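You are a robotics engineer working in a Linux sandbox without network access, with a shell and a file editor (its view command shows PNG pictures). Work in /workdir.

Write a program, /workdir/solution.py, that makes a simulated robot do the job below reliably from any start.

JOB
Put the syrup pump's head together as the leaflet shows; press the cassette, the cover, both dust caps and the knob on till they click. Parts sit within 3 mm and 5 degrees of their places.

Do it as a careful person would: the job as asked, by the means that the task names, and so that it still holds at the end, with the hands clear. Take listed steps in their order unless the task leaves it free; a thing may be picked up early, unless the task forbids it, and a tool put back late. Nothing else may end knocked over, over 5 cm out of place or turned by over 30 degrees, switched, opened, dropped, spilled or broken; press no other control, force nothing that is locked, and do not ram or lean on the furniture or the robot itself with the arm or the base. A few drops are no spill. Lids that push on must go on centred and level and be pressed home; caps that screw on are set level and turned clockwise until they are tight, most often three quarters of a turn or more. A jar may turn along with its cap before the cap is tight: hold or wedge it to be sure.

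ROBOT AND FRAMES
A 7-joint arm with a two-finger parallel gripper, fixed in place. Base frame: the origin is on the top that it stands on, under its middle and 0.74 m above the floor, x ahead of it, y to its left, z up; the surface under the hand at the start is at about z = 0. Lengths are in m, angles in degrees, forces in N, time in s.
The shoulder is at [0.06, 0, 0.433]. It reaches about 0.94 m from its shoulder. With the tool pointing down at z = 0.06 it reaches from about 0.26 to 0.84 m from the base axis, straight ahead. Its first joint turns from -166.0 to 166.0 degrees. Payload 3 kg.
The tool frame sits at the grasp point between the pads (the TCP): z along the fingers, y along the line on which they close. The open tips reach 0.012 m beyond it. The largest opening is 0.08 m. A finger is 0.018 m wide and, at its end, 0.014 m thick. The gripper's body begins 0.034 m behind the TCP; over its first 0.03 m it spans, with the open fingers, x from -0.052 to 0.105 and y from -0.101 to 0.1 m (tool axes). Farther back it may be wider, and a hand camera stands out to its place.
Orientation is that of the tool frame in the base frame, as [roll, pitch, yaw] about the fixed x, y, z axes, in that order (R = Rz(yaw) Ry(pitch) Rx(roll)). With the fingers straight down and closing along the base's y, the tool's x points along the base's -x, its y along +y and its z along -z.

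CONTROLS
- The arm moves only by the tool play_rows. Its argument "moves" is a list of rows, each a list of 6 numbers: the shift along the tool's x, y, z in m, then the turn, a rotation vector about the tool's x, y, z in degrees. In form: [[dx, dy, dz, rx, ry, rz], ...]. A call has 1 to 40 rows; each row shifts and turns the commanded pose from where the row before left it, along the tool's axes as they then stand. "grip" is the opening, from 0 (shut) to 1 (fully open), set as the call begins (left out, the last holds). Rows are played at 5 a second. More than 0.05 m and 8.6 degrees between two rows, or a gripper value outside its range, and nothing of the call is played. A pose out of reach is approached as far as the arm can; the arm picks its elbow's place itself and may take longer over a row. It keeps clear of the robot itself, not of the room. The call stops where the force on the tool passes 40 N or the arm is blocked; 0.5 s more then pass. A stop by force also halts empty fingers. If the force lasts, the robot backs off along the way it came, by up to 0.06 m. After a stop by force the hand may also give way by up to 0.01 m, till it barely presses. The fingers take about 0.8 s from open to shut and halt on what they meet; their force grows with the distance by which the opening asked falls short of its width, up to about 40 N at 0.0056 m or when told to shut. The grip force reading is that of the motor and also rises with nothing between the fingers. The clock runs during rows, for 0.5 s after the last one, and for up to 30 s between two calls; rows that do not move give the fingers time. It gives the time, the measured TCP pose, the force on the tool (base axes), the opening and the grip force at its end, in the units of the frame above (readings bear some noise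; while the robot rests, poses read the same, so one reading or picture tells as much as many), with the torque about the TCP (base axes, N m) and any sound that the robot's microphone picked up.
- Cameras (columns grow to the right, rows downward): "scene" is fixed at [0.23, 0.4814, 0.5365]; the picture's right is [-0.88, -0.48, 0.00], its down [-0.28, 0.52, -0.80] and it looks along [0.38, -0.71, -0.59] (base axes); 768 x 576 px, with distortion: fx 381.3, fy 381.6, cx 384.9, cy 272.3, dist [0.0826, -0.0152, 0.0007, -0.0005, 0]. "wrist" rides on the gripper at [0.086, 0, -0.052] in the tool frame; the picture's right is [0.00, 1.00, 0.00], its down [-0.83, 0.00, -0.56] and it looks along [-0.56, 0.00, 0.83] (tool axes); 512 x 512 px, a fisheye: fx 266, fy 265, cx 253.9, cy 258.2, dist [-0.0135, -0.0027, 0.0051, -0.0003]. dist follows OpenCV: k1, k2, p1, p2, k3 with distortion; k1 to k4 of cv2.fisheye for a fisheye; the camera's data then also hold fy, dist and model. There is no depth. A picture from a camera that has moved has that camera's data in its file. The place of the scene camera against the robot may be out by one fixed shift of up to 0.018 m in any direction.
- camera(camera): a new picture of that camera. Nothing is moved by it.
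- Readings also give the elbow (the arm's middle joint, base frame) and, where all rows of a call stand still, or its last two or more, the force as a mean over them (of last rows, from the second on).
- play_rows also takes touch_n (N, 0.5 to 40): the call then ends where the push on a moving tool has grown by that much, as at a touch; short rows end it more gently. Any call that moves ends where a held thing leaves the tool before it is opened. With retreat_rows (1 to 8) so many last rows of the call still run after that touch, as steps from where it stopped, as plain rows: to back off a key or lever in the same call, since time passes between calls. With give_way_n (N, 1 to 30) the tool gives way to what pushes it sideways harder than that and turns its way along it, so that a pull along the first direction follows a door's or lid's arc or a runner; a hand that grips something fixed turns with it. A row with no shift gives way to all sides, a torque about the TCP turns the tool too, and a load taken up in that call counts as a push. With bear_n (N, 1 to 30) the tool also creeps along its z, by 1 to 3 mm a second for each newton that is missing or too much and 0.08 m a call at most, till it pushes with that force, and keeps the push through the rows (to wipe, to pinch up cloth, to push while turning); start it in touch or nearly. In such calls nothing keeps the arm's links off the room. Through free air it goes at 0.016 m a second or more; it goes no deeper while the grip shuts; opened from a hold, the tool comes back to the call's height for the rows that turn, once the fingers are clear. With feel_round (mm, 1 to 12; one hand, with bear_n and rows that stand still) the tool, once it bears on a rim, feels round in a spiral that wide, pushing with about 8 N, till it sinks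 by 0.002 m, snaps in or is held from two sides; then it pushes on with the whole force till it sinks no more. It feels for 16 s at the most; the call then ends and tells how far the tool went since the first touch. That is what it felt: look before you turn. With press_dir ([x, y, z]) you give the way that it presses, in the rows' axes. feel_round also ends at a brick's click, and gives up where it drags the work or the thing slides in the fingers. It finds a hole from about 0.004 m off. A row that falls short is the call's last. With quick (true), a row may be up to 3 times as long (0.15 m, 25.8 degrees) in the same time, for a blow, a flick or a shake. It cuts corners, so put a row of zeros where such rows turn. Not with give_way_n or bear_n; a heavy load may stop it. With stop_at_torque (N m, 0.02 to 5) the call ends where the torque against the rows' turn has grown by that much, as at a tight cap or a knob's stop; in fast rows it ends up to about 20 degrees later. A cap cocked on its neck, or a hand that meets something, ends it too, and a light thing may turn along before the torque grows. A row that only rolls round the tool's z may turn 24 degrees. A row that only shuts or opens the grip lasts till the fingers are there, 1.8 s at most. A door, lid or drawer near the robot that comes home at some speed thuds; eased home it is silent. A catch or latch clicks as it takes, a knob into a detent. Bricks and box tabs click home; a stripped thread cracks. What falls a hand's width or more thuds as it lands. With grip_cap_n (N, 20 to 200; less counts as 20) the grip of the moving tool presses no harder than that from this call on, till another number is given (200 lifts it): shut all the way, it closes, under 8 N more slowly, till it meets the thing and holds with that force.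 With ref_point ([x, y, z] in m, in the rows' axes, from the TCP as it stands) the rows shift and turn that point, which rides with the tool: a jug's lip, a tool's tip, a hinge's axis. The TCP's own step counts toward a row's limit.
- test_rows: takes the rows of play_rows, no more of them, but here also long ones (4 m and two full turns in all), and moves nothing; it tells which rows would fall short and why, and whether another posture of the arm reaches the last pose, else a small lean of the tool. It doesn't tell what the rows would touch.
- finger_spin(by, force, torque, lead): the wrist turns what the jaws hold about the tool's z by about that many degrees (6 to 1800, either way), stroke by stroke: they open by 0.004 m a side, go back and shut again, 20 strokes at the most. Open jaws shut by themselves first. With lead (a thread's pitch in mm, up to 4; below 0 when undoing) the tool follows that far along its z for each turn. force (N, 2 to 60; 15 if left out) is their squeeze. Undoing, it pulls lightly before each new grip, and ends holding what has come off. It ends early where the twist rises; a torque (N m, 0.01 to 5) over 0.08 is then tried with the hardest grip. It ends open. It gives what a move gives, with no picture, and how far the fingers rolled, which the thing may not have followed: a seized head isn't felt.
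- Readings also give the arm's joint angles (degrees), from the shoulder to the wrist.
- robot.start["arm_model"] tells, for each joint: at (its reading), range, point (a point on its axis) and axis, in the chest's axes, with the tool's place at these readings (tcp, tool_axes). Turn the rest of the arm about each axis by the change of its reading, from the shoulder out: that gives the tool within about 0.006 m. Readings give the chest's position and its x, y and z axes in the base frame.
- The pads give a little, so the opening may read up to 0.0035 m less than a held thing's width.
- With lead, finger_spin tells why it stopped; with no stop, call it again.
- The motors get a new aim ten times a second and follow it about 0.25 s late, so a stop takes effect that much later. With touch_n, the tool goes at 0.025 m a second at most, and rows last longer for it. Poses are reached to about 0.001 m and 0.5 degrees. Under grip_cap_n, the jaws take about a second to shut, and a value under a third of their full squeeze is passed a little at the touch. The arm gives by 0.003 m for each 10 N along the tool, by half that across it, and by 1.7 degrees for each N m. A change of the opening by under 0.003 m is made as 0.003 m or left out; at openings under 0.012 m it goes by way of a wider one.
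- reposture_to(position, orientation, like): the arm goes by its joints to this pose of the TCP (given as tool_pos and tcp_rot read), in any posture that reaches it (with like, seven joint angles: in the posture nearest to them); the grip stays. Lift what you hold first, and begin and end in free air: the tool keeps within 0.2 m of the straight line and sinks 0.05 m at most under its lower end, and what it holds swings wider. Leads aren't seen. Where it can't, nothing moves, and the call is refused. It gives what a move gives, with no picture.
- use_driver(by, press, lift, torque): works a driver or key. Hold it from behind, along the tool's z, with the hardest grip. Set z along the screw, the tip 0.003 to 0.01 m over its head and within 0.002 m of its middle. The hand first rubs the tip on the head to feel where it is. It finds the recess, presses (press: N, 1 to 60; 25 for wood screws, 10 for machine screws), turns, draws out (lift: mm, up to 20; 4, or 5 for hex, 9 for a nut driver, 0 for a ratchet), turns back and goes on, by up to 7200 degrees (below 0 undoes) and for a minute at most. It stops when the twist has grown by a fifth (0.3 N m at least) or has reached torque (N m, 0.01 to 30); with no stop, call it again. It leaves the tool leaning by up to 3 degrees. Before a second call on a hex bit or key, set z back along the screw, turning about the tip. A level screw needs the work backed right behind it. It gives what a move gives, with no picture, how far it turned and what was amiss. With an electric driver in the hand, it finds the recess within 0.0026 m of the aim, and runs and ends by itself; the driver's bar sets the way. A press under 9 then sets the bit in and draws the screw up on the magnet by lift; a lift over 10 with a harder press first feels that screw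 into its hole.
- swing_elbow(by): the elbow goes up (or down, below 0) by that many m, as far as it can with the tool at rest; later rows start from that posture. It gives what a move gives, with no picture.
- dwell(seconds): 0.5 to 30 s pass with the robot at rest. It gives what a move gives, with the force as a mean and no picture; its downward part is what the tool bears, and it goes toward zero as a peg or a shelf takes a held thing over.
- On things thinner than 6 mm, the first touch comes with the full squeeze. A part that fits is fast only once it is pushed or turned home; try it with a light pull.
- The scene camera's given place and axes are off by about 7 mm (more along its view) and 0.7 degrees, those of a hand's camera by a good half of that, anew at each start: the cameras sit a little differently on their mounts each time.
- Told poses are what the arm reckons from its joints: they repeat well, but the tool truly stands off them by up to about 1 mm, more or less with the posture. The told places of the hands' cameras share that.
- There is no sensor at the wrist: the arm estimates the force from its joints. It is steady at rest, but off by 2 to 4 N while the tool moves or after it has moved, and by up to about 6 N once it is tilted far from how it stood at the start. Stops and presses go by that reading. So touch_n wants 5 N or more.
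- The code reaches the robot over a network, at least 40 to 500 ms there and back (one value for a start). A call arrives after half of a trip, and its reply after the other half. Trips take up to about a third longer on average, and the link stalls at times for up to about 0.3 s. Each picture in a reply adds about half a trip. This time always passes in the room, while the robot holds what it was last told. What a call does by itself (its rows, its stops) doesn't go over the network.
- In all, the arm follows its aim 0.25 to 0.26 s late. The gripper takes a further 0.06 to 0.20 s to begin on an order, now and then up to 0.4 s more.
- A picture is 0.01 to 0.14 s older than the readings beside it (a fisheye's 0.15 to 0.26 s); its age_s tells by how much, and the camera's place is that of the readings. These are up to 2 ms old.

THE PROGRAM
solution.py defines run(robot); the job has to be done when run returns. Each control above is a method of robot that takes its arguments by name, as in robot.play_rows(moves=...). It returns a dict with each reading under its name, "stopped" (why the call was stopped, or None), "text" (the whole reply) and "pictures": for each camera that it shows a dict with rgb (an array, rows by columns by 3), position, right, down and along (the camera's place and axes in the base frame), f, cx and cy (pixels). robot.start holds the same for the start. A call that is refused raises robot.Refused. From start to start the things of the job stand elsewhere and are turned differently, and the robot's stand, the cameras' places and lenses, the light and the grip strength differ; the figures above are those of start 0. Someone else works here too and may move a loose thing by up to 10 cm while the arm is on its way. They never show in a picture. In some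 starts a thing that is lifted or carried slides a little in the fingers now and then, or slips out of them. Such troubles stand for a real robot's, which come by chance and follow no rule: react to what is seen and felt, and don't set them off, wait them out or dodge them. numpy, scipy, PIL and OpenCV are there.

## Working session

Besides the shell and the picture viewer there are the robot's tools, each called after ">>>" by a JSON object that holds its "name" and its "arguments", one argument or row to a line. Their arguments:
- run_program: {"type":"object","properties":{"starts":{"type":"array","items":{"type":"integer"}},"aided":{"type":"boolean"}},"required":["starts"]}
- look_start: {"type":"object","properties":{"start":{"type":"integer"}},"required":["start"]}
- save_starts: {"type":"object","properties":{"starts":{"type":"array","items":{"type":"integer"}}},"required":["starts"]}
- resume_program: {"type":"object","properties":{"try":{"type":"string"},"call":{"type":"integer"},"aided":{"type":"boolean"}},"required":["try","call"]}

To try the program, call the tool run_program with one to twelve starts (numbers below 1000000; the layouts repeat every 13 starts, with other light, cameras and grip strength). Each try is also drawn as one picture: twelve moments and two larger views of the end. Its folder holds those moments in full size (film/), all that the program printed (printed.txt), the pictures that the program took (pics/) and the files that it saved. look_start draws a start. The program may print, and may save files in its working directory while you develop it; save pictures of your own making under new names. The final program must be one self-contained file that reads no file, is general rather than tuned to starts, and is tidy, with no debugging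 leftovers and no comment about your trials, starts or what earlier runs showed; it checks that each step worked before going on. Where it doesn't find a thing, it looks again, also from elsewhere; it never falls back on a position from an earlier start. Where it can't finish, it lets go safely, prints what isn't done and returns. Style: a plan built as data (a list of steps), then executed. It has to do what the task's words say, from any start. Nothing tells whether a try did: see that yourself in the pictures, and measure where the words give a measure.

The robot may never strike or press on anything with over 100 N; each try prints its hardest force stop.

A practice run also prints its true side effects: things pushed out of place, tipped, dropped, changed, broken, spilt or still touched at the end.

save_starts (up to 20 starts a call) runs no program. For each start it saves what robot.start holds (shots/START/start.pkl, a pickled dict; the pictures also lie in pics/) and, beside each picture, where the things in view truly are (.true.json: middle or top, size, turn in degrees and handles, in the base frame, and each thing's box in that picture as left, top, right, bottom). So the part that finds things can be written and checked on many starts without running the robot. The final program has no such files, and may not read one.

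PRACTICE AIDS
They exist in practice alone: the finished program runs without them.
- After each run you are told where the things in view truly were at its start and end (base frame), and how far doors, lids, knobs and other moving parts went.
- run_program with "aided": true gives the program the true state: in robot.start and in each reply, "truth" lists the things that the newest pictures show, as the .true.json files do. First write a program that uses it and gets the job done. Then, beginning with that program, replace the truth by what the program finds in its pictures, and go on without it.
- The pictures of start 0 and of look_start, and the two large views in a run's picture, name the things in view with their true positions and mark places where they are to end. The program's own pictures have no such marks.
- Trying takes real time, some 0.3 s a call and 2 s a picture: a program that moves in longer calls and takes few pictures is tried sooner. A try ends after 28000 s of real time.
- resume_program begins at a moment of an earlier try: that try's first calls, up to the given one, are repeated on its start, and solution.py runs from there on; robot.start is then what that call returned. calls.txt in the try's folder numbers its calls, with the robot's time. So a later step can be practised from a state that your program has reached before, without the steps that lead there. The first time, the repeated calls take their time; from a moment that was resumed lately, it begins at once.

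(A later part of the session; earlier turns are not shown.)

```bash
cd /workdir/dev; cat v_arm.py v_bench.py
```

```text
# ---------------------------------------------------------------- the arm

DOWN = frame(turn=(0, 180, 0))
STILL = [0.0] * 6
TIP = 12.1                      # how far the fingertips reach beyond the TCP
FOLDED, STRETCHED = 214, 700    # the wrist's least and greatest distance from the shoulder
STAND = Shape().box(100, 145, -130, 215, 70, 100)


def pointing_down(pos, heading):
    """The tool upright at a place, with its camera toward the compass angle `heading`."""
    return flat(*pos, heading - 180) @ DOWN


@lru_cache(maxsize=64)
def hand_shape(opening):
    """Fingers, body and camera in the tool's frame."""
    shape = Shape()
    for side in (-1, 1):
        shape.box(-9.2, 9.2, *sorted([side * opening / 2, side * (opening / 2 + 14)]), -7, TIP - 1)
        shape.box(-10.5, 10.5, *sorted([side * (opening / 2 + 2), side * (opening / 2 + 26)]), -40, -7)
    return shape.box(-35, 35, -105, 105, -200, -35)


CAMERA_BODY = Shape().box(35, 95, -15, 15, -200, -62).box(70, 115, -25, 25, -100, -39)


class Arm:
    """Moves and pictures in the base frame. It keeps the commanded pose, `aim`, which the rows start from."""

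    def __init__(self, robot):
        self.robot = robot
        model = robot.start["arm_model"]
        self.shoulder = 1000 * (np.array(robot.start["chest position"]) + model["point"][0])
        self.roll_range = model["range"][6]
        self.mount_error, self.told_offset, self.clicks = np.eye(4), np.zeros(3), 0
        self.note(robot.start)

    def note(self, reply, aim=None):
        self.pose = frame(1000 * np.array(reply["tool_pos"]))
        self.pose[:3, :3] = Rotation.from_euler("xyz", reply["tcp_rot"], degrees=True).as_matrix()
        self.opening, self.force = 1000 * reply["opening"], np.array(reply["force"], float)
        self.joints = np.array(reply["joint angles"], float)
        self.stopped = reply["stopped"] or ("the arm can't get there" if "out of reach" in reply["text"] else None)
        self.aim = self.pose if aim is None or self.stopped else aim
        self.clicks += len(re.findall("heard.*(snap|click)", reply["text"]))

    def play(self, rows, **options):
        """Plays rows, in as many calls as it takes; says whether they ran to their end."""
        for first in range(0, len(rows), 40):
            batch, aim = rows[first:first + 40], self.aim
            for row in batch:
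                aim = aim @ frame(1000 * np.array(row[:3]), row[3:])
            self.note(self.robot.play_rows(moves=batch, **options), aim)
            if self.stopped:
                return False
        return True

    def rows_through(self, poses, pace, spin_pace):
        rows, at = [], self.aim
        for pose in poses:
            shift, spin = pose[:3, 3] - at[:3, 3], turn_of(inv(at) @ pose)
            count = int(np.ceil(max(norm(shift) / pace, norm(spin) / spin_pace, 0.01)))
            for _ in range(count):
                move = frame(at[:3, :3].T @ shift / count, spin / count)
                rows.append([float(v) for v in (*move[:3, 3] / 1000, *spin / count)])
                at = at @ move
        return rows

    def go(self, *poses, pace=25.0, rest=2, **options):
        """Goes straight from pose to pose, by `pace` mm a row at the most; a pose given twice is a pause."""
        return self.play(self.rows_through(poses, pace, 8) + [STILL] * rest, **options)

    def allowing(self, goal):
        """Where to aim for a goal nearby, given how far the arm now stands off its aim."""
        return shifted(goal, self.aim[:3, 3] - self.pose[:3, 3])

    def settle(self, goal):
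        """Comes down to the goal again and again, aiming off by the last error, till the joints stop close to it."""
        aim = self.allowing(goal)
        for _ in range(5):
            self.go(raised(aim, 6), aim, pace=6)
            error, twist = self.pose[:3, 3] - goal[:3, 3], turn_of(self.pose @ inv(goal))
            if self.stopped or norm(error) > 4:
                raise Setback(self.stopped or "something is in the way above the seat")
            if norm(error[:2]) < 0.3 and norm(twist) < 0.4:
                return
            aim = turned(shifted(aim, -0.7 * error), -0.6 * twist)

    def bear_down(self, unloaded, most, done):
        """Pushes straight down, harder and harder, till `done()` or that many newtons; then takes the load off."""
        for _ in range(25):
            load = self.force - unloaded
            if done() or load[2] > most:
                break
            sideways = np.clip(load[:2] / 10, -0.6, 0.6)
            if not self.go(shifted(self.aim, (*sideways, -1.5))):
                break
        self.go(shifted(self.aim, self.pose[:3, 3] - self.aim[:3, 3]))
        return done()

    def grip(self, width):
        self.play([STILL] * 5, grip=float(np.clip(width / 80, 0, 1)))

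    def view(self, camera="wrist"):
        view = View(self.robot.camera(camera=camera)["pictures"][camera])
        if camera == "wrist":
            view.tool, view.occluders = self.pose, [(hand_shape(self.opening), self.pose)]
            view.pose = shifted(view.told, -self.told_offset) @ self.mount_error
        return view

    def outward(self, pose):
        """The compass angle from the shoulder to the pose."""
        return np.degrees(np.arctan2(*(pose[:2, 3] - self.shoulder[:2])[::-1]))

    def span(self, pose):
        """How far the wrist is from the shoulder at this pose, with the elbow up."""
        back, out = -pose[:3, 2], toward(self.outward(pose))
        out = out - back * (out @ back)
        return norm(pose[:3, 3] + 207 * back - 88 * out / norm(out) - self.shoulder)

    def eased(self, pose):
        """The pose, leaning as far as the arm needs to get there."""
        axis = toward(self.outward(pose) + (90 if self.span(pose) < FOLDED else -90))
        for _ in range(45):
            if FOLDED <= self.span(pose) <= STRETCHED:
                break
            pose = turned(pose, axis)
        return pose

    def bearing(self, pose):
        """Splits the tool's attitude into the last joint's turn from its middle, a heading to match, and a lean."""
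        axis = np.cross(UP, -pose[:3, 2])
        lean = axis / max(norm(axis), 1e-9) * tilt_of(pose @ DOWN)
        middle = self.outward(pose) + 180 - np.mean(self.roll_range)
        roll = wrap(yaw_of(turned(pose, -lean) @ DOWN) + 180 - middle)
        return roll, middle + roll, lean

    def can_face(self, pose):
        return abs(self.bearing(pose)[0]) < np.ptp(self.roll_range) / 2 - 9


# ---------------------------------------------------------------- what lies where

TILE = 30.0


@dataclass(eq=False)
class Part:
    kind: Kind
    pose: np.ndarray
    quality: float = 1.0


def biggest_patch(mask, points):
    """The points of the mask's largest connected patch, and the middle, sizes and yaw of a rectangle round them."""
    count, labels, stats, _ = cv2.connectedComponentsWithStats(mask.astype(np.uint8))
    if count < 2:
        return None
    patch = points[labels == 1 + stats[1:, cv2.CC_STAT_AREA].argmax()]
    middle, sizes, yaw = cv2.minAreaRect(patch[:, :2].astype(np.float32))
    return np.array(middle), np.array(sorted(sizes, reverse=True)), yaw + 90 * (sizes[0] < sizes[1])


def ground_grid(centre, half, step):
    points = square_of_shifts(half, step) + (*centre, MAT_TOP)
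    return points.reshape(round(len(points) ** 0.5), -1, 3)


def find_mat(view, least):
    """The green mat's pose, if the view shows at least that share of its length and width."""
    points = ground_grid((300, 0), 900, 4)
    green = (view.colour_at(points) == GREEN).astype(np.uint8)
    patch = biggest_patch(cv2.morphologyEx(green, cv2.MORPH_OPEN, np.ones((3, 3))), points)
    if patch and np.all(patch[1] > 2 * least * MAT_HALF) and np.all(patch[1] < 2.5 * MAT_HALF):
        return flat(*patch[0], MAT_TOP, patch[2])
    return None


def find_drive(view, mat, others=()):
    """The drive's pose: it is the largest thing on the mat, and its print tells which way round it stands."""
    points = ground_grid(mat[:2, 3], 400, 4)
    on_mat = np.all(np.abs(apply(inv(mat), points)[..., :2]) < MAT_HALF - 8, axis=2)
    solid = on_mat & view.sees(points.reshape(-1, 3)).reshape(on_mat.shape) & (view.colour_at(points) != GREEN)
    solid = cv2.morphologyEx(solid.astype(np.uint8), cv2.MORPH_CLOSE, np.ones((3, 3)))
    patch = biggest_patch(cv2.morphologyEx(solid, cv2.MORPH_OPEN, np.ones((13, 13))), points)
    if patch is None:
        return None
    middle = view.eye[:2] + (patch[0] - view.eye[:2]) * (view.eye[2] - DRIVE_TOP) / (view.eye[2] - MAT_TOP)
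    outline = drive_shape().rectangle(*np.ravel(DRIVE_MIDDLE[:2, None] + np.outer(DRIVE_HALF, (-1, 1))), -1)
    best = (0.45, None)
    for quarter in SQUARE:
        guess = flat(*middle, DRIVE_TOP, patch[2] + quarter) @ frame(-DRIVE_MIDDLE)
        guess = search(view, outline, guess, disc_of_shifts(45, 2.5), 2.5, range(-8, 9, 2))[1]
        pose = home_in(view, DRIVE.shape, guess, 8, 3)
        quality = agreement(view, DRIVE.shape, pose, others)
        print('  drive', pz(pose), round(quality, 2))  #D
        if quality > best[0]:
            best = (quality, shifted(pose, (DRIVE_TOP - pose[2, 3]) * UP))
    return best[1]


class Bench:
    """The mat, the drive, the parts that are on it (by step, in their base's frame) and the loose ones."""

    def __init__(self):
        self.mat = self.drive = None
        self.built, self.loose = {}, []
        self.leaflet = leaflet_room()

    def pose_of(self, kind):
        if kind is DRIVE:
            return self.drive
        return next(self.pose_of(step.base) @ seat for step, seat in self.built.items() if step.kind is kind)

    def set_pose(self, kind, pose):
        if kind is DRIVE:
            self.drive = pose
        for step in self.built:
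            if step.kind is kind:
                self.built[step] = inv(self.pose_of(step.base)) @ pose

    def seat(self, step):
        return self.pose_of(step.base) @ frame(step.seat)

    def assembly(self):
        return [(DRIVE.shape, self.drive)] + [(step.kind.shape, self.pose_of(step.base) @ seat)
                                              for step, seat in self.built.items()]

    def model_of(self, kind):
        """A built part's shape together with the round parts on it, and the rest of the assembly."""
        riders = [step for step in self.built if step.base is kind and not step.kind.period]
        merged = [kind.shape] + [step.kind.shape for step in riders]
        return (kind.shape.carrying([(step.kind.shape, step.seat) for step in riders]),
                [thing for thing in self.assembly() if thing[0] not in merged])

    def obstacles(self, but=None):
        """Points on all that the hand has to keep clear of."""
        things = [(STAND, np.eye(4))] + [(part.kind.shape, part.pose) for part in self.loose if part is not but]
        if self.drive is not None:
            things += [(self.leaflet, self.mat), *self.assembly()]
        points = np.vstack([apply(pose, shape.hull) for shape, pose in things])
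        return points[points[:, 2] > MAT_TOP + 2]

    def support(self, point):
        """The height of the surface under a point."""
        if np.all(np.abs(apply(inv(self.drive), point) - DRIVE_MIDDLE)[:2] < DRIVE_HALF):
            return DRIVE_TOP
        return MAT_TOP if np.all(np.abs(apply(inv(self.mat), point))[:2] < MAT_HALF) else 0.0

    def spot(self, view, kind, tiles):
        """The loose parts of this kind that the view shows on these tiles."""
        larger = [part for part in self.loose if part.kind.radius > kind.radius]
        others = self.assembly() + [(part.kind.shape, part.pose) for part in larger]
        yaws = np.arange(0, kind.period, kind.yaw_step) if kind.period else (0,)
        shifts, hits, found = square_of_shifts(TILE / 2, kind.grain), [], []
        for tile in tiles:
            guess = flat(*tile[:2], self.support(tile) + kind.stands_at, yaw_of(self.drive))
            hits.append(search(view, kind.shape, guess, shifts, kind.grain, yaws, tinted=True))
        for score, guess in sorted(hits, key=lambda hit: -hit[0])[:14]:
            if score < 0.3 or any(apart(guess, part.pose) < part.kind.radius for part in found):
                continue
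            pose = home_in(view, kind.shape, guess, 1.5 * kind.grain, kind.yaw_step / 2, others)
            pose = self.right_way_round(view, kind, pose, others)
            whole = len(kind.shape.outline(apply(inv(pose), view.eye))[0])
            shown = len(visible_edges(view, kind.shape, pose, others)[0]) / whole
            quality = agreement(view, kind.shape, pose, others) * min(1.0, shown / 0.7)
            print('   hit', kind.name, round(score, 2), pz(pose), round(quality, 2), round(shown, 2)) if VERBOSE else 0  #D
            if quality > 0.6:
                found.append(Part(kind, pose, quality + score))
        return found

    def right_way_round(self, view, kind, pose, others):
        """Of the turns at which a part looks much the same, the one that the picture favours, or else the drive's."""
        if not kind.period:
            return pose
        options = [pose @ flat(yaw=yaw) for yaw in np.arange(0, 360, kind.period)]
        return max(options, key=lambda option: kind.keyed * agreement(view, kind.shape, option, others)
                   + 0.012 * (abs(wrap(yaw_of(option) - yaw_of(self.drive))) < 45))

    def update(self, view, kinds, around, radius, astray=False):
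        """Puts what the view shows on the mat round a point in place of what was known there.

        With `astray` it also looks on the drive and beside the mat.
        """
        tiles = disc_of_shifts(radius, TILE) + (*around[:2], 0)
        tiles[:, 2] = [self.support(tile) + 10 for tile in tiles]
        beyond = (np.abs(apply(inv(self.mat), tiles)[:, :2]) - MAT_HALF).max(1)
        wanted = beyond < 130 if astray else (beyond < 0) & (tiles[:, 2] < DRIVE_TOP)
        tiles = tiles[wanted & view.sees(tiles, self.assembly()[:1])]
        for kind in sorted(set(kinds), key=lambda kind: -kind.radius):
            found = self.spot(view, kind, tiles)
            for part in [part for part in self.loose if part.kind is kind]:
                rim = apply(part.pose, disc_of_shifts(kind.radius, kind.radius) + 15 * UP)
                searched = any(norm(tile[:2] - part.pose[:2, 3]) < 0.75 * TILE for tile in tiles)
                if searched and view.sees(rim, self.assembly()).all() \
                        or any(apart(part.pose, new.pose) < kind.radius + 4 for new in found):
                    self.loose.remove(part)
            self.loose += found
```

```bash
cd /workdir/dev; cat v_hand.py v_job.py
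```

```text
# ---------------------------------------------------------------- moving and looking among the things

LOOK_AHEAD = 70     # the TCP stands this far behind a point that the camera looks down on


class Hand:
    """The arm among the things on the bench, with the part that it holds and that part's pose in the tool."""

    def __init__(self, robot):
        self.arm, self.bench = Arm(robot), Bench()
        self.part = self.held = None

    def load(self, pose):
        return [(self.part.kind.shape, pose @ self.held)] if self.part else []

    def above(self, pose, points):
        """The lowest pose over this one at which the hand and its load are well clear of the points and the mat."""
        points = points[np.linalg.norm(points[:, :2] - pose[:2, 3], axis=1) < 240]
        body = hand_shape(self.arm.opening)
        while True:
            at = self.arm.eased(pose)
            solids = [(body, at), (CAMERA_BODY, at), *self.load(at)]
            if not any(shape.strikes(place, points, 10) or shape.lowest(place) < MAT_TOP + 10 for shape, place in solids):
                return pose
            pose = raised(pose, 5)

    def travel(self, goal):
        """Goes to the goal over all that lies between, rising no higher than it has to."""
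        arm, start, points = self.arm, self.arm.aim, self.bench.obstacles()
        (_, from_heading, from_lean), (_, to_heading, to_lean) = arm.bearing(start), arm.bearing(goal)
        count = int(np.ceil(max(apart(start, goal) / 22, abs(to_heading - from_heading) / 7.5, 1)))
        path = [turned(pointing_down(mix(start[:3, 3], goal[:3, 3], t), mix(from_heading, to_heading, t)),
                       mix(from_lean, to_lean, t)) for t in np.linspace(0, 1, count + 1)]
        heights = np.array([self.above(pose, points)[2, 3] for pose in path])
        rows_between = np.abs(np.arange(count + 1)[:, None] - np.arange(count + 1))
        heights = (heights - 20 * np.maximum(rows_between - 1, 0)).max(1)
        path = [arm.eased(raised(pose, height - pose[2, 3])) for pose, height in zip(path, heights)]
        arm.go(path[0], *path, path[-1], goal, pace=30)
        if arm.stopped or norm(arm.pose[:3, 3] - goal[:3, 3]) > 15:
            raise Setback(arm.stopped or "the arm can't get there")

    def view(self):
        view = self.arm.view()
        view.occluders += self.load(view.tool)
        return view

    def look_over(self, point, height, heading):
        """A picture from above the point, with the camera toward that heading if the arm can do so with ease."""
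        arm, points, options = self.arm, self.bench.obstacles(), []
        for swing in SQUARE:
            wish = pointing_down(point + height * UP - LOOK_AHEAD * toward(heading + swing), heading + swing)
            pose = arm.eased(self.above(wish, points))
            cost = tilt_of(pose @ DOWN) + 15 * (swing > 0) + (pose[2, 3] - wish[2, 3]) / 10
            options.append((cost + 1000 * (not arm.can_face(pose)), pose))
        self.travel(min(options, key=lambda option: option[0])[1])
        return self.view()

    def find_drive(self):
        """Finds the mat and the drive from high above."""
        arm, bench = self.arm, self.bench
        rough = bench.mat if bench.mat is not None else find_mat(arm.view("scene"), 0.6)
        guesses = [flat(*480 * toward(angle), angle) for angle in (0, -40, 40, -80, 80)]
        for guess in ([rough] if rough is not None else []) + guesses:
            headings = [yaw_of(guess) + side for side in (-90, 90)]
            poses = [arm.eased(pointing_down((*guess[:2, 3], 330), heading)) for heading in headings]
            for pose in filter(arm.can_face, poses):
                arm.go(arm.eased(raised(arm.aim, max(0, 330 - arm.aim[2, 3]))), rest=0)
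                self.travel(pose)
                view = self.view()
                mat = find_mat(view, 0.85)
                drive = None if mat is None else find_drive(view, mat)
                if drive is not None:
                    bench.drive = drive
                    bench.mat = mat @ flat(yaw=180 * (abs(wrap(yaw_of(mat) - yaw_of(drive))) > 90))
                    return
        raise Setback("the drive is nowhere to be seen")

    def calibrate(self):
        """Works out how the camera really sits on the hand, from the drive's print as it shows from all sides."""
        arm, drive, views, pairs = self.arm, self.bench.drive, [], []
        poses = [drive @ flat(45, -15, 0, swing) @ pointing_down(place, 0)
                 for swing in SQUARE for place in ((-75, -55, 90), (-30, 55, 110))]
        for pose in sorted(filter(arm.can_face, poses), key=lambda pose: arm.bearing(pose)[0]):
            self.travel(arm.eased(pose))
            view = self.view()
            seen = fit([view], DRIVE.shape, home_in(view, DRIVE.shape, drive, 20, 3), (5, 5, 5, 0.7, 0.7, 3))
            print('  cal', pz(seen), agreement(view, DRIVE.shape, seen))  #D
            if agreement(view, DRIVE.shape, seen) > 0.7:
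                views.append(view)
                pairs.append(match(view, DRIVE.shape, seen, (), 2))
        if len(views) < 3:
            raise Setback("the drive's print doesn't show clearly")
        terms = np.vstack([np.hstack([view.tool[:3, :3], np.eye(3)[:, :2]]) for view in views])
        reach = np.concatenate([view.told[:3, 3] - view.tool[:3, 3] for view in views])
        arm.told_offset = np.r_[np.linalg.lstsq(terms, reach, rcond=None)[0][3:], 0]

        def residuals(x):
            mount, place = frame(x[:3], x[3:6]), drive @ flat(x[6], x[7], 0, x[8])
            return np.concatenate([misfit(view, shifted(view.told, -arm.told_offset) @ mount, place, paired)
                                   for view, paired in zip(views, pairs)])

        x, clear = np.zeros(9), np.concatenate([paired[3] for paired in pairs])
        for scale in (30, 5, 1.5, 0.8):
            x = solve(residuals, clear, x, np.array([8, 8, 8, 1, 1, 1, 30, 30, 10.0]), scale)
        print('  cal', x, arm.told_offset, np.median(np.abs(residuals(x))))  #D
        if np.median(np.abs(residuals(x))) > 0.6:
            raise Setback("the pictures of the drive don't agree")
        arm.mount_error, self.bench.drive = frame(x[:3], x[3:6]), drive @ flat(x[6], x[7], 0, x[8])


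# ---------------------------------------------------------------- carrying out the plan

LOOKOUTS = ((-200, 0), (200, 0), (0, -70), (-110, 80), (130, 80), (-290, -60), (110, -80), (-110, -80))
TRIES = 6
MOST_PUSH = 33      # N


def room_round(pose, opening, points):
    """How much room the hand has at this pose, in rough steps up to 6 mm; 0 if it has none."""
    points = points[np.linalg.norm(points[:, :2] - pose[:2, 3], axis=1) < 240]
    solids = (hand_shape(opening), CAMERA_BODY)
    return next((room for room in (6, 3, 1) if not any(shape.strikes(pose, points, room) for shape in solids)), 0)


class Job(Hand):
    """Takes the plan's steps one by one."""

    def wanted(self):
        return [step.kind for step in PLAN if step not in self.bench.built]

    def known(self, kind):
        return [part for part in self.bench.loose if part.kind is kind]

    def survey(self, kinds, astray=False):
        """Looks from one place after another till a part of each kind is known."""
        mat = self.bench.mat
        for k, spot in enumerate(LOOKOUTS):
            if all(len(self.known(kind)) >= kinds.count(kind) for kind in kinds) or k > 1 and not astray:
                return
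            point = apply(mat, (*spot, 0))
            self.bench.update(self.look_over(point, 150, yaw_of(mat) - 90), self.wanted(), point, 210, astray)
            print('  loose', [(p.kind.name, *np.round(p.pose[:3, 3]).astype(int).tolist(), round(p.quality, 2)) for p in self.bench.loose])  #D

    def prepare(self):
        self.find_drive()
        self.calibrate()
        self.survey(self.wanted())

    # ------------------------------------------------------------ taking a part

    def placing(self, step, held, opening):
        """The best turn for the part on its seat, as its pose in the base's frame, or None if the hand has no room."""
        arm, bench = self.arm, self.bench
        points, base, options = bench.obstacles(), bench.pose_of(step.base), []
        for yaw in (0,) if step.kind.period else range(0, 360, 15):
            seat = flat(*step.seat, yaw)
            goal = base @ seat @ inv(held)
            if arm.can_face(goal):
                options.append((abs(wrap(arm.bearing(goal)[1] - yaw_of(base) - step.facing)), seat, goal))
        options.sort(key=lambda option: option[0])
        return next((seat for _, seat, goal in options if room_round(raised(goal, 3), opening + 4, points)), None)

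    def off_the_floor(self, pose):
        return raised(pose, max(0, self.bench.support(pose[:3, 3]) + 1.8 - hand_shape(0).lowest(pose)))

    def grasp_for(self, part, step):
        """The best hold on the part, and the tool's pose for it in the part's frame."""
        arm, bench, options = self.arm, self.bench, []
        for hold in part.kind.holds:
            for heading in hold.headings:
                for lean in range(-20, 21, 5):
                    grasp = pointing_down(hold.point, heading) @ frame(turn=(0, lean, 0))
                    pose = part.pose @ grasp
                    strain = max(0, FOLDED - 2 - arm.span(pose), arm.span(pose) - STRETCHED)
                    swing = abs(wrap(arm.bearing(pose)[1] - yaw_of(bench.drive) - step.facing))
                    if arm.can_face(pose):
                        options.append((hold.cost + abs(lean) / 4 + strain / 3 + swing / 200, hold, grasp))
        points, own, best = bench.obstacles(but=part), apply(part.pose, part.kind.shape.hull), (np.inf,)
        for cost, hold, grasp in sorted(options, key=lambda option: option[0]):
            if cost >= best[0]:
                break
            pose, opening = self.off_the_floor(part.pose @ grasp), hold.width + 10
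            room = room_round(pose, opening, points)
            if room and cost + 6 - room < best[0] and room_round(pose, opening, own) \
                    and self.placing(step, inv(grasp), hold.width) is not None:
                best = (cost + 6 - room, hold, grasp)
        if len(best) == 1:
            raise Setback(f"the hand has no room round the {part.kind.name}")
        return best[1:]

    def look_at_part(self, step):
        """The part for this step, as a fresh picture from above shows it."""
        kind, bench = step.kind, self.bench
        self.survey([kind])
        self.survey([kind], astray=True)
        if not self.known(kind):
            raise Setback(f"no {kind.name} is to be seen")
        part = max(self.known(kind), key=lambda part: part.quality)
        try:
            heading = self.arm.bearing(part.pose @ self.grasp_for(part, step)[1])[1]
        except Setback:
            heading = yaw_of(bench.drive)
        point = part.pose[:3, 3]
        view = self.look_over(point, 45 + kind.radius, heading)
        bench.loose.remove(part)
        bench.update(view, self.wanted(), point, 70, astray=bench.support(point) != MAT_TOP)
        part = min(self.known(kind), key=lambda other: apart(other.pose, part.pose), default=None)
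        if part is None or norm(part.pose[:2, 3] - point[:2]) > 25:
            raise Setback(f"the {kind.name} is not where it was")
        return part, view

    def pick(self, step):
        arm, bench, kind = self.arm, self.bench, step.kind
        part, top = self.look_at_part(step)
        hold, grasp = self.grasp_for(part, step)
        arm.grip(hold.width + 10)
        self.travel(arm.eased(raised(part.pose @ grasp, 24)))
        close = self.view()
        others = bench.assembly() + [(other.kind.shape, other.pose) for other in bench.loose if other is not part]
        doubt = (2, 2, 1 + kind.stands_at, 0, 0, 3 * bool(kind.period))
        pose = fit([top, close], kind.shape, part.pose, doubt, others)
        alone = fit([close], kind.shape, pose, (1, 1, 0, 0, 0, 0), others)
        print('  part', pz(part.pose), '->', pz(pose), (alone - pose)[:2, 3], [round(agreement(v, kind.shape, p, others), 2) for v, p in ((top, pose), (close, pose), (close, alone))])  #D
        if agreement(close, kind.shape, alone, others) < 0.4 or apart(alone, pose) > 1.5:
            raise Setback(f"the {kind.name} is not where it was")
        part.pose = pose
        goal = arm.allowing(self.off_the_floor(pose @ grasp))
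        if not arm.go(raised(goal, 24), goal, pace=3, touch_n=8):
            raise Setback(f"the fingers met something beside the {kind.name}")
        held = inv(arm.pose) @ pose
        arm.grip(0)
        bench.loose.remove(part)
        if not hold.width - 4.5 < arm.opening < hold.width + 2:
            raise Setback(f"the fingers missed the {kind.name}")
        held[1, 3] = inv(grasp)[1, 3]
        self.part, self.held = part, held
        arm.go(raised(arm.aim, 8), pace=4)
        self.held = self.hold_in(arm.view())

    def hold_in(self, view):
        """The held part's pose in the tool, as this picture shows it."""
        kind = self.part.kind
        doubt = (0.5, 1, 1.5, 1, 1, 2) if kind.period else (0, 1, 1.5, 0, 0, 0)
        view.occluders = view.occluders[:1]
        pose = fit([view], kind.shape, view.tool @ self.held, doubt, pivot=view.tool @ frame((0, 0, 6)))
        print('  held', self.held[:3, 3], '->', (inv(view.tool) @ pose)[:3, 3], turn_of(inv(view.tool) @ pose @ inv(self.held)), round(agreement(view, kind.shape, pose), 2))  #D
        return inv(view.tool) @ pose

    # ------------------------------------------------------------ putting it on

    def sight_seat(self, step, seat):
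        """Finds the base anew, from above and from over the seat, and stays there."""
        arm, bench, base = self.arm, self.bench, step.base
        (shape, others), pose = bench.model_of(base), bench.pose_of(base)
        top = self.look_over(apply(pose, base.landmark), 60, arm.bearing(pose @ seat @ inv(self.held))[1])
        pose = home_in(top, shape, pose, 3, 8 if base is ROTOR else 1, others)
        print('  base', pz(bench.pose_of(base)), '->', pz(pose), round(agreement(top, shape, pose, others), 2))  #D
        if agreement(top, shape, pose, others) < 0.45:
            self.find_drive()
            raise Setback(f"the {base.name} is not where it was")
        self.travel(raised(pose @ seat @ inv(self.held), step.depth + 14))
        near = self.view()
        pose = fit([top, near], shape, pose, (2, 2, 1, 0, 0, 2), others)
        print('  base', pz(pose), [round(agreement(v, shape, pose, others), 2) for v in (top, near)])  #D
        bench.set_pose(base, pose)
        return near

    def place(self, step):
        arm, bench = self.arm, self.bench
        seat = self.placing(step, self.held, arm.opening)
        if seat is None:
            raise Setback("the hand has no room at the seat")
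        self.held = self.hold_in(self.sight_seat(step, seat))
        goal = bench.pose_of(step.base) @ seat @ inv(self.held)
        arm.settle(raised(goal, step.depth + 2.5))
        unloaded = arm.force
        arm.view()  #D

        def gap():
            print('  gap', round(arm.pose[2, 3] - goal[2, 3], 2))  #D
            return arm.pose[2, 3] - goal[2, 3]

        arm.go(raised(arm.aim, -step.depth - 5), pace=1.5, touch_n=8)
        if arm.opening > 3 and gap() > step.depth - 2.5:
            arm.view()  #D
            arm.play([STILL] * 10, bear_n=10, feel_round=3)
            arm.aim = arm.pose
        if arm.opening > 3 and not arm.bear_down(unloaded, 12, lambda: gap() < (3.2 if step.press else 2.2)):
            raise Setback(f"the {step.kind.name} doesn't slide on")
        arm.view()  #D
        if arm.opening > 3 and step.base is ROTOR and step.kind.period:
            self.square_rotor()
        self.release()
        bench.built[step] = seat
        arm.go(raised(arm.aim, 35), pace=8)

    def square_rotor(self):
        """The rotor has play on its shaft; turns it back to the middle by the held star plate."""
        arm, bench = self.arm, self.bench
        rotor = bench.pose_of(ROTOR)
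        twist = wrap(yaw_of(bench.drive) - yaw_of(rotor), 90)
        if abs(twist) > 1.5:
            move = turned(rotor, (twist + 0.8 * np.sign(twist)) * UP) @ inv(rotor)
            arm.go(raised(arm.aim, 1), raised(move @ arm.aim, 1))
            bench.set_pose(ROTOR, turned(rotor, twist * UP))

    def release(self):
        self.arm.grip(self.arm.opening + 5.5)
        self.part = self.held = None

    def press(self, step):
        """Pushes on the part with the fingertips till it clicks."""
        arm, bench, spot = self.arm, self.bench, step.press
        pose, points = bench.pose_of(step.kind), bench.obstacles()
        poses = [pose @ raised(pointing_down(spot.point, heading), TIP) for heading in spot.headings]
        poses = sorted(filter(arm.can_face, poses), key=lambda at: abs(arm.bearing(at)[1] - arm.bearing(arm.aim)[1]))
        touch = next((at for at in poses if room_round(raised(at, 2), spot.width, points)), None)
        if touch is None:
            raise Setback(f"the hand has no room to press the {step.kind.name}")
        arm.grip(spot.width)
        self.travel(raised(touch, 14))
        unloaded, clicks = arm.force, arm.clicks
        arm.go(arm.allowing(raised(touch, -2)), pace=1.5, touch_n=8)
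        clicked = arm.bear_down(unloaded, MOST_PUSH, lambda: arm.clicks > clicks)
        print('  pressed', clicked, arm.pose[2, 3] - touch[2, 3])  #D
        arm.go(raised(arm.aim, 30), pace=8)
        if not clicked:
            raise Setback(f"the {step.kind.name} doesn't click")

    def confirm(self, step):
        """Checks on pictures from where the hand is and from above that the part sits on its seat."""
        bench, shape = self.bench, step.kind.shape
        seat = bench.pose_of(step.base) @ bench.built[step]
        views = [self.view(), self.look_over(apply(seat, step.kind.landmark), 65, self.arm.bearing(self.arm.aim)[1])]
        del bench.built[step]
        others = bench.assembly()
        pose = fit(views, shape, seat, (0.5, 0.5, 3, 0, 0, 2 * bool(step.kind.period)), others)
        shown = max(agreement(view, shape, pose, others) for view in views)
        print('  seated', pz(inv(seat) @ pose), [round(agreement(view, shape, pose, others), 2) for view in views])  #D
        if shown < 0.5 or norm(pose[:3, 3] - seat[:3, 3]) > 3.5:
            raise Setback(f"the {step.kind.name} is not on its seat")
        bench.built[step] = inv(bench.pose_of(step.base)) @ seat

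    def back_off(self):
        arm = self.arm
        if self.part and arm.opening < 3:
            self.part = self.held = None
        if not self.part:
            arm.grip(arm.opening + 7)
        arm.go(arm.eased(raised(arm.pose, 30)), pace=8)

    def carry_out(self, step):
        for _ in range(TRIES):
            tag(step.title)  #D
            try:
                if not self.part and step not in self.bench.built:
                    self.pick(step)
                if self.part:
                    self.place(step)
                if step.press:
                    self.confirm(step)
                    self.press(step)
                return self.confirm(step)
            except Setback as setback:
                print(f"{step.title}: {setback}")
                self.back_off()
                if 'left' in str(setback) or 'not on' in str(setback): self.view(); self.look_over(self.arm.pose[:3, 3] * (1, 1, 0), 150, 180); raise  #D
        raise Setback(f"gave up after {TRIES} tries")


def run(robot):
    job = Job(robot)
    try:
        job.prepare()
        for step in PLAN:
            job.carry_out(step)
        job.look_over(job.bench.drive[:3, 3], 120, yaw_of(job.bench.drive) - 90)
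    except (Setback, robot.Refused) as trouble:
        print(f"Stopped: {trouble}. Not done:", "; ".join(step.title for step in PLAN if step not in job.bench.built))
```

```bash
cd /workdir/dev; cat debug.py lib.py show.sh x_reach.py; ls /workdir /workdir/tries 2>/dev/null | head -60
```

```text
import pickle, time
VERBOSE = False
_n = [0]; _tag = ['prep']
def tag(t): _tag[0] = ''.join(t.split()[:2]); print('==', t)
np.set_printoptions(precision=2, suppress=True, linewidth=190)
def pz(P): return f"({P[0,3]:.2f} {P[1,3]:.2f} {P[2,3]:.2f} yaw {yaw_of(P):.2f} tilt {tilt_of(P):.2f})"
_view = Arm.view
def _dview(self, camera='wrist'):
    r = self.robot.camera(camera=camera)
    class R:
        def camera(s, camera): return r
    rob = self.robot; self.robot = R()
    try: v = _view(self, camera)
    finally: self.robot = rob
    job = _job[0]
    state = dict(drive=job.bench.drive, mat=job.bench.mat, built={PLAN.index(s): p for s, p in job.bench.built.items()},
                 loose=[(p.kind.name, p.pose, p.quality) for p in job.bench.loose], held=job.held, part=job.part and job.part.kind.name)
    pickle.dump(dict(pic=r['pictures'][camera], reply={k: x for k, x in self.reply.items() if k not in ('pictures', 'truth', 'arm_model')},
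                     truth=r.get('truth'), corr=self.mount_error, off=self.told_offset, state=state), open(f'v{_n[0]:03d}_{_tag[0]}.pkl', 'wb'))
    near = [t for t in r.get('truth') or [] if job.part and norm(np.array(t['centre']) * 1000 - self.pose[:3, 3]) < 60 and 'drive' not in t['name']]
    print(f'   view {_n[0]}', *[f"[{t['name']} in tool {apply(inv(self.pose), np.array(t['centre']) * 1000).round(1)} tilt {t.get('tilt')}]" for t in near if job.part.kind.name in t['name'] or job.part.kind.name.split()[0] in t['name']][:1])
    _n[0] += 1
    return v
Arm.view = _dview
_note = Arm.note
def _dnote(self, reply, aim=None):
    self.reply = reply
    _note(self, reply, aim)
    known = ('clock', 'tool_pos', 'tcp_rot', 'force', 'ft_torque', 'opening', 'gripper_force', 'joint angles', 'elbow', 'joints allow', 'chest ', 'truth', 'mean force', 'stops so far')
    extra = [l for l in reply['text'].splitlines() if not l.startswith(known)]
    e = (self.pose[:3, 3] - aim[:3, 3]) if aim is not None else np.zeros(3)
    r = turn_of(self.pose @ inv(aim)) if aim is not None else np.zeros(3)
    print(f"   . t{reply['clock']} p{self.pose[:3,3]} e{e.round(1)} r{r.round(1)} F{self.force} o{self.opening:.1f} J{np.round(self.joints).astype(int).tolist()}", *extra)
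Arm.note = _dnote
_job = [None]
_init = Hand.__init__
def _dinit(self, robot): _job[0] = self; _init(self, robot)
Hand.__init__ = _dinit
"""offline: the program's code in one namespace plus loaders"""
import pickle,glob,os,sys
_src=''.join(open(f'/workdir/dev/{n}.py').read() for n in open('/workdir/dev/order.txt').read().split())
VERBOSE=True
exec(compile(_src,'solution','exec'))
np.set_printoptions(precision=2,suppress=True,linewidth=170)
def pz(P): return f"({P[0,3]:.2f} {P[1,3]:.2f} {P[2,3]:.2f} yaw {yaw_of(P):.2f} tilt {tilt_of(P):.2f})"
def load1(f,corr=None,off=None):
    d=pickle.load(open(f,'rb')); v=View(d['pic']); v.name=f.split('/')[-1]; r=d['reply']
    v.truth=d['truth']; v.reply=r; v.opening=r['opening']*1000
    if v.fisheye:
        v.tool=frame(np.array(r['tool_pos'])*1000); v.tool[:3,:3]=Rotation.from_euler('xyz',r['tcp_rot'],degrees=True).as_matrix()
        v.occluders=[(hand_shape(v.opening),v.tool)]
        v.pose=shifted(v.told,-(d['off'] if off is None else off))@(d['corr'] if corr is None else corr)
    return v
class Run:
    def __init__(s,path): s.f={int(f.split('/')[-1][1:4]):f for f in glob.glob(path+'/v*.pkl')}; s.c={}
    def __getitem__(s,i):
        if i not in s.c: s.c[i]=load1(s.f[i])
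        return s.c[i]
    def __len__(s): return len(s.f)
def overlay(v,items,size=400,name='',draw=True,pad=1.15,others=()):
    allp=[visible_edges(v,shape,pose,others)[1] for shape,pose in items]
    px=np.vstack(allp)
    if len(px)==0: return np.zeros((size,size,3),np.uint8)
    c=(px.min(0)+px.max(0))/2; w=(px.max(0)-px.min(0)).max()*pad+8; s=size/w
    M=np.array([[s,0,size/2-s*c[0]],[0,s,size/2-s*c[1]]])
    im=cv2.warpAffine(v.rgb,M,(size,size),flags=cv2.INTER_CUBIC); im=(255*(im/255.)**0.8).astype(np.uint8)
    if draw:
        for p in px@M[:,:2].T+M[:,2]: cv2.circle(im,(int(round(p[0]*8)),int(round(p[1]*8))),7,(255,0,255),-1,cv2.LINE_AA,3)
    cv2.putText(im,name or v.name[:-4],(3,14),0,0.5,(255,255,0),1)
    return im
def mont(ims,fn='/workdir/m1.png',c=4):
    ims=list(ims)
    while len(ims)%c: ims.append(ims[0]*0)
    cv2.imwrite(fn,np.vstack([np.hstack(ims[k:k+c]) for k in range(0,len(ims),c)])[...,::-1])
#!/bin/bash
# show.sh run : condensed log
grep -v '^   \. \|^   view\|loose\|^  drive\|^  cal (' /workdir/runs/$1/printed.txt | cut -c1-${2:-170}
def run(robot):
    job=Job(robot); arm=job.arm
    arm.go(raised(arm.aim,30)); 
    P=lambda r,o,z,h,l: turned(pointing_down(arm.shoulder*(1,1,0)+r*toward(o)+z*UP,o+h),l*toward(o+90))
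    def test(poses):
        return robot.test_rows(moves=arm.rows_through(poses,400,60))
    shown=0
    for o in (0,-42):
      for h in (0,45,90,-90,180):
        G=P(400,o,200,h,0)
        job.travel(G); arm.note(robot.swing_elbow(by=0.2)); arm.go(G)
        print('outward',o,'heading',h,'J',arm.joints)
        for z in (30,60,100):
            line=[]
            for r in (100,120,140,160,180,200,230):
                for l in range(0,41,5):
                    t=test([P(320,o,z,h,l),P(r,o,z,h,l)])
                    if shown<5 and r in (140,230) and l%20==0: print({k:v for k,v in t.items() if k!='pictures'}); shown+=1
                    if not t.get('would fall short'): line.append(f'{r}:{l:2d}(span {arm.span(P(r,o,z,h,l)):.0f})'); break
                else: line.append(f'{r}: --         ')
            print('  z',z,*line)
/workdir:
dev
m1.png
m2.png
pics
runs
shots
solution.py
start0
tab.py
```

View /workdir/start0/pics/000_scene.png

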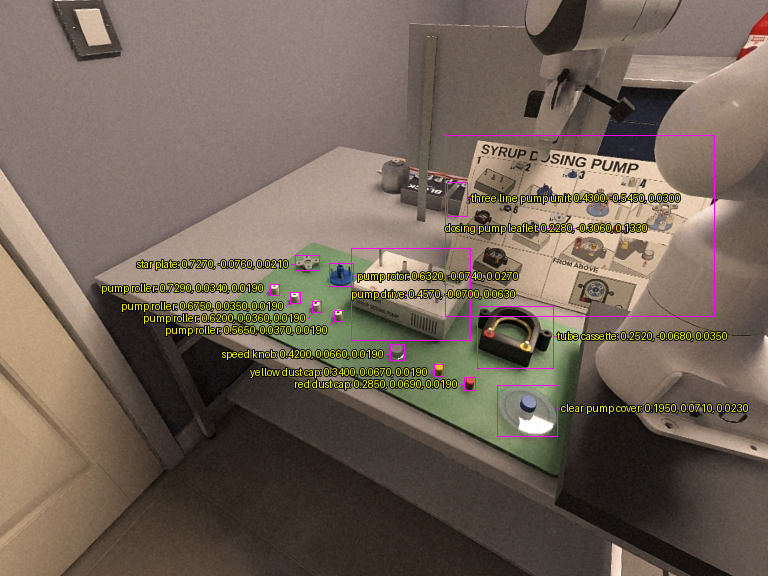

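```bash
cd /workdir; ls runs; ls runs/012* | head; ls shots | head -40
```

```text
002_start1
003_start0
004_start5
005_start5
006_start5
008_start5
009_start12
009_start5
010_start0
010_start12
010_start2
010_start6
011_start12
012_start12
calls.txt
film
film.png
pics
printed.txt
solution.py
0
1
10
11
12
13
14
15
16
17
18
19
2
20
21
22
23
24
25
26
27
28
29
3
30
31
32
4
5
6
7
8
9
```

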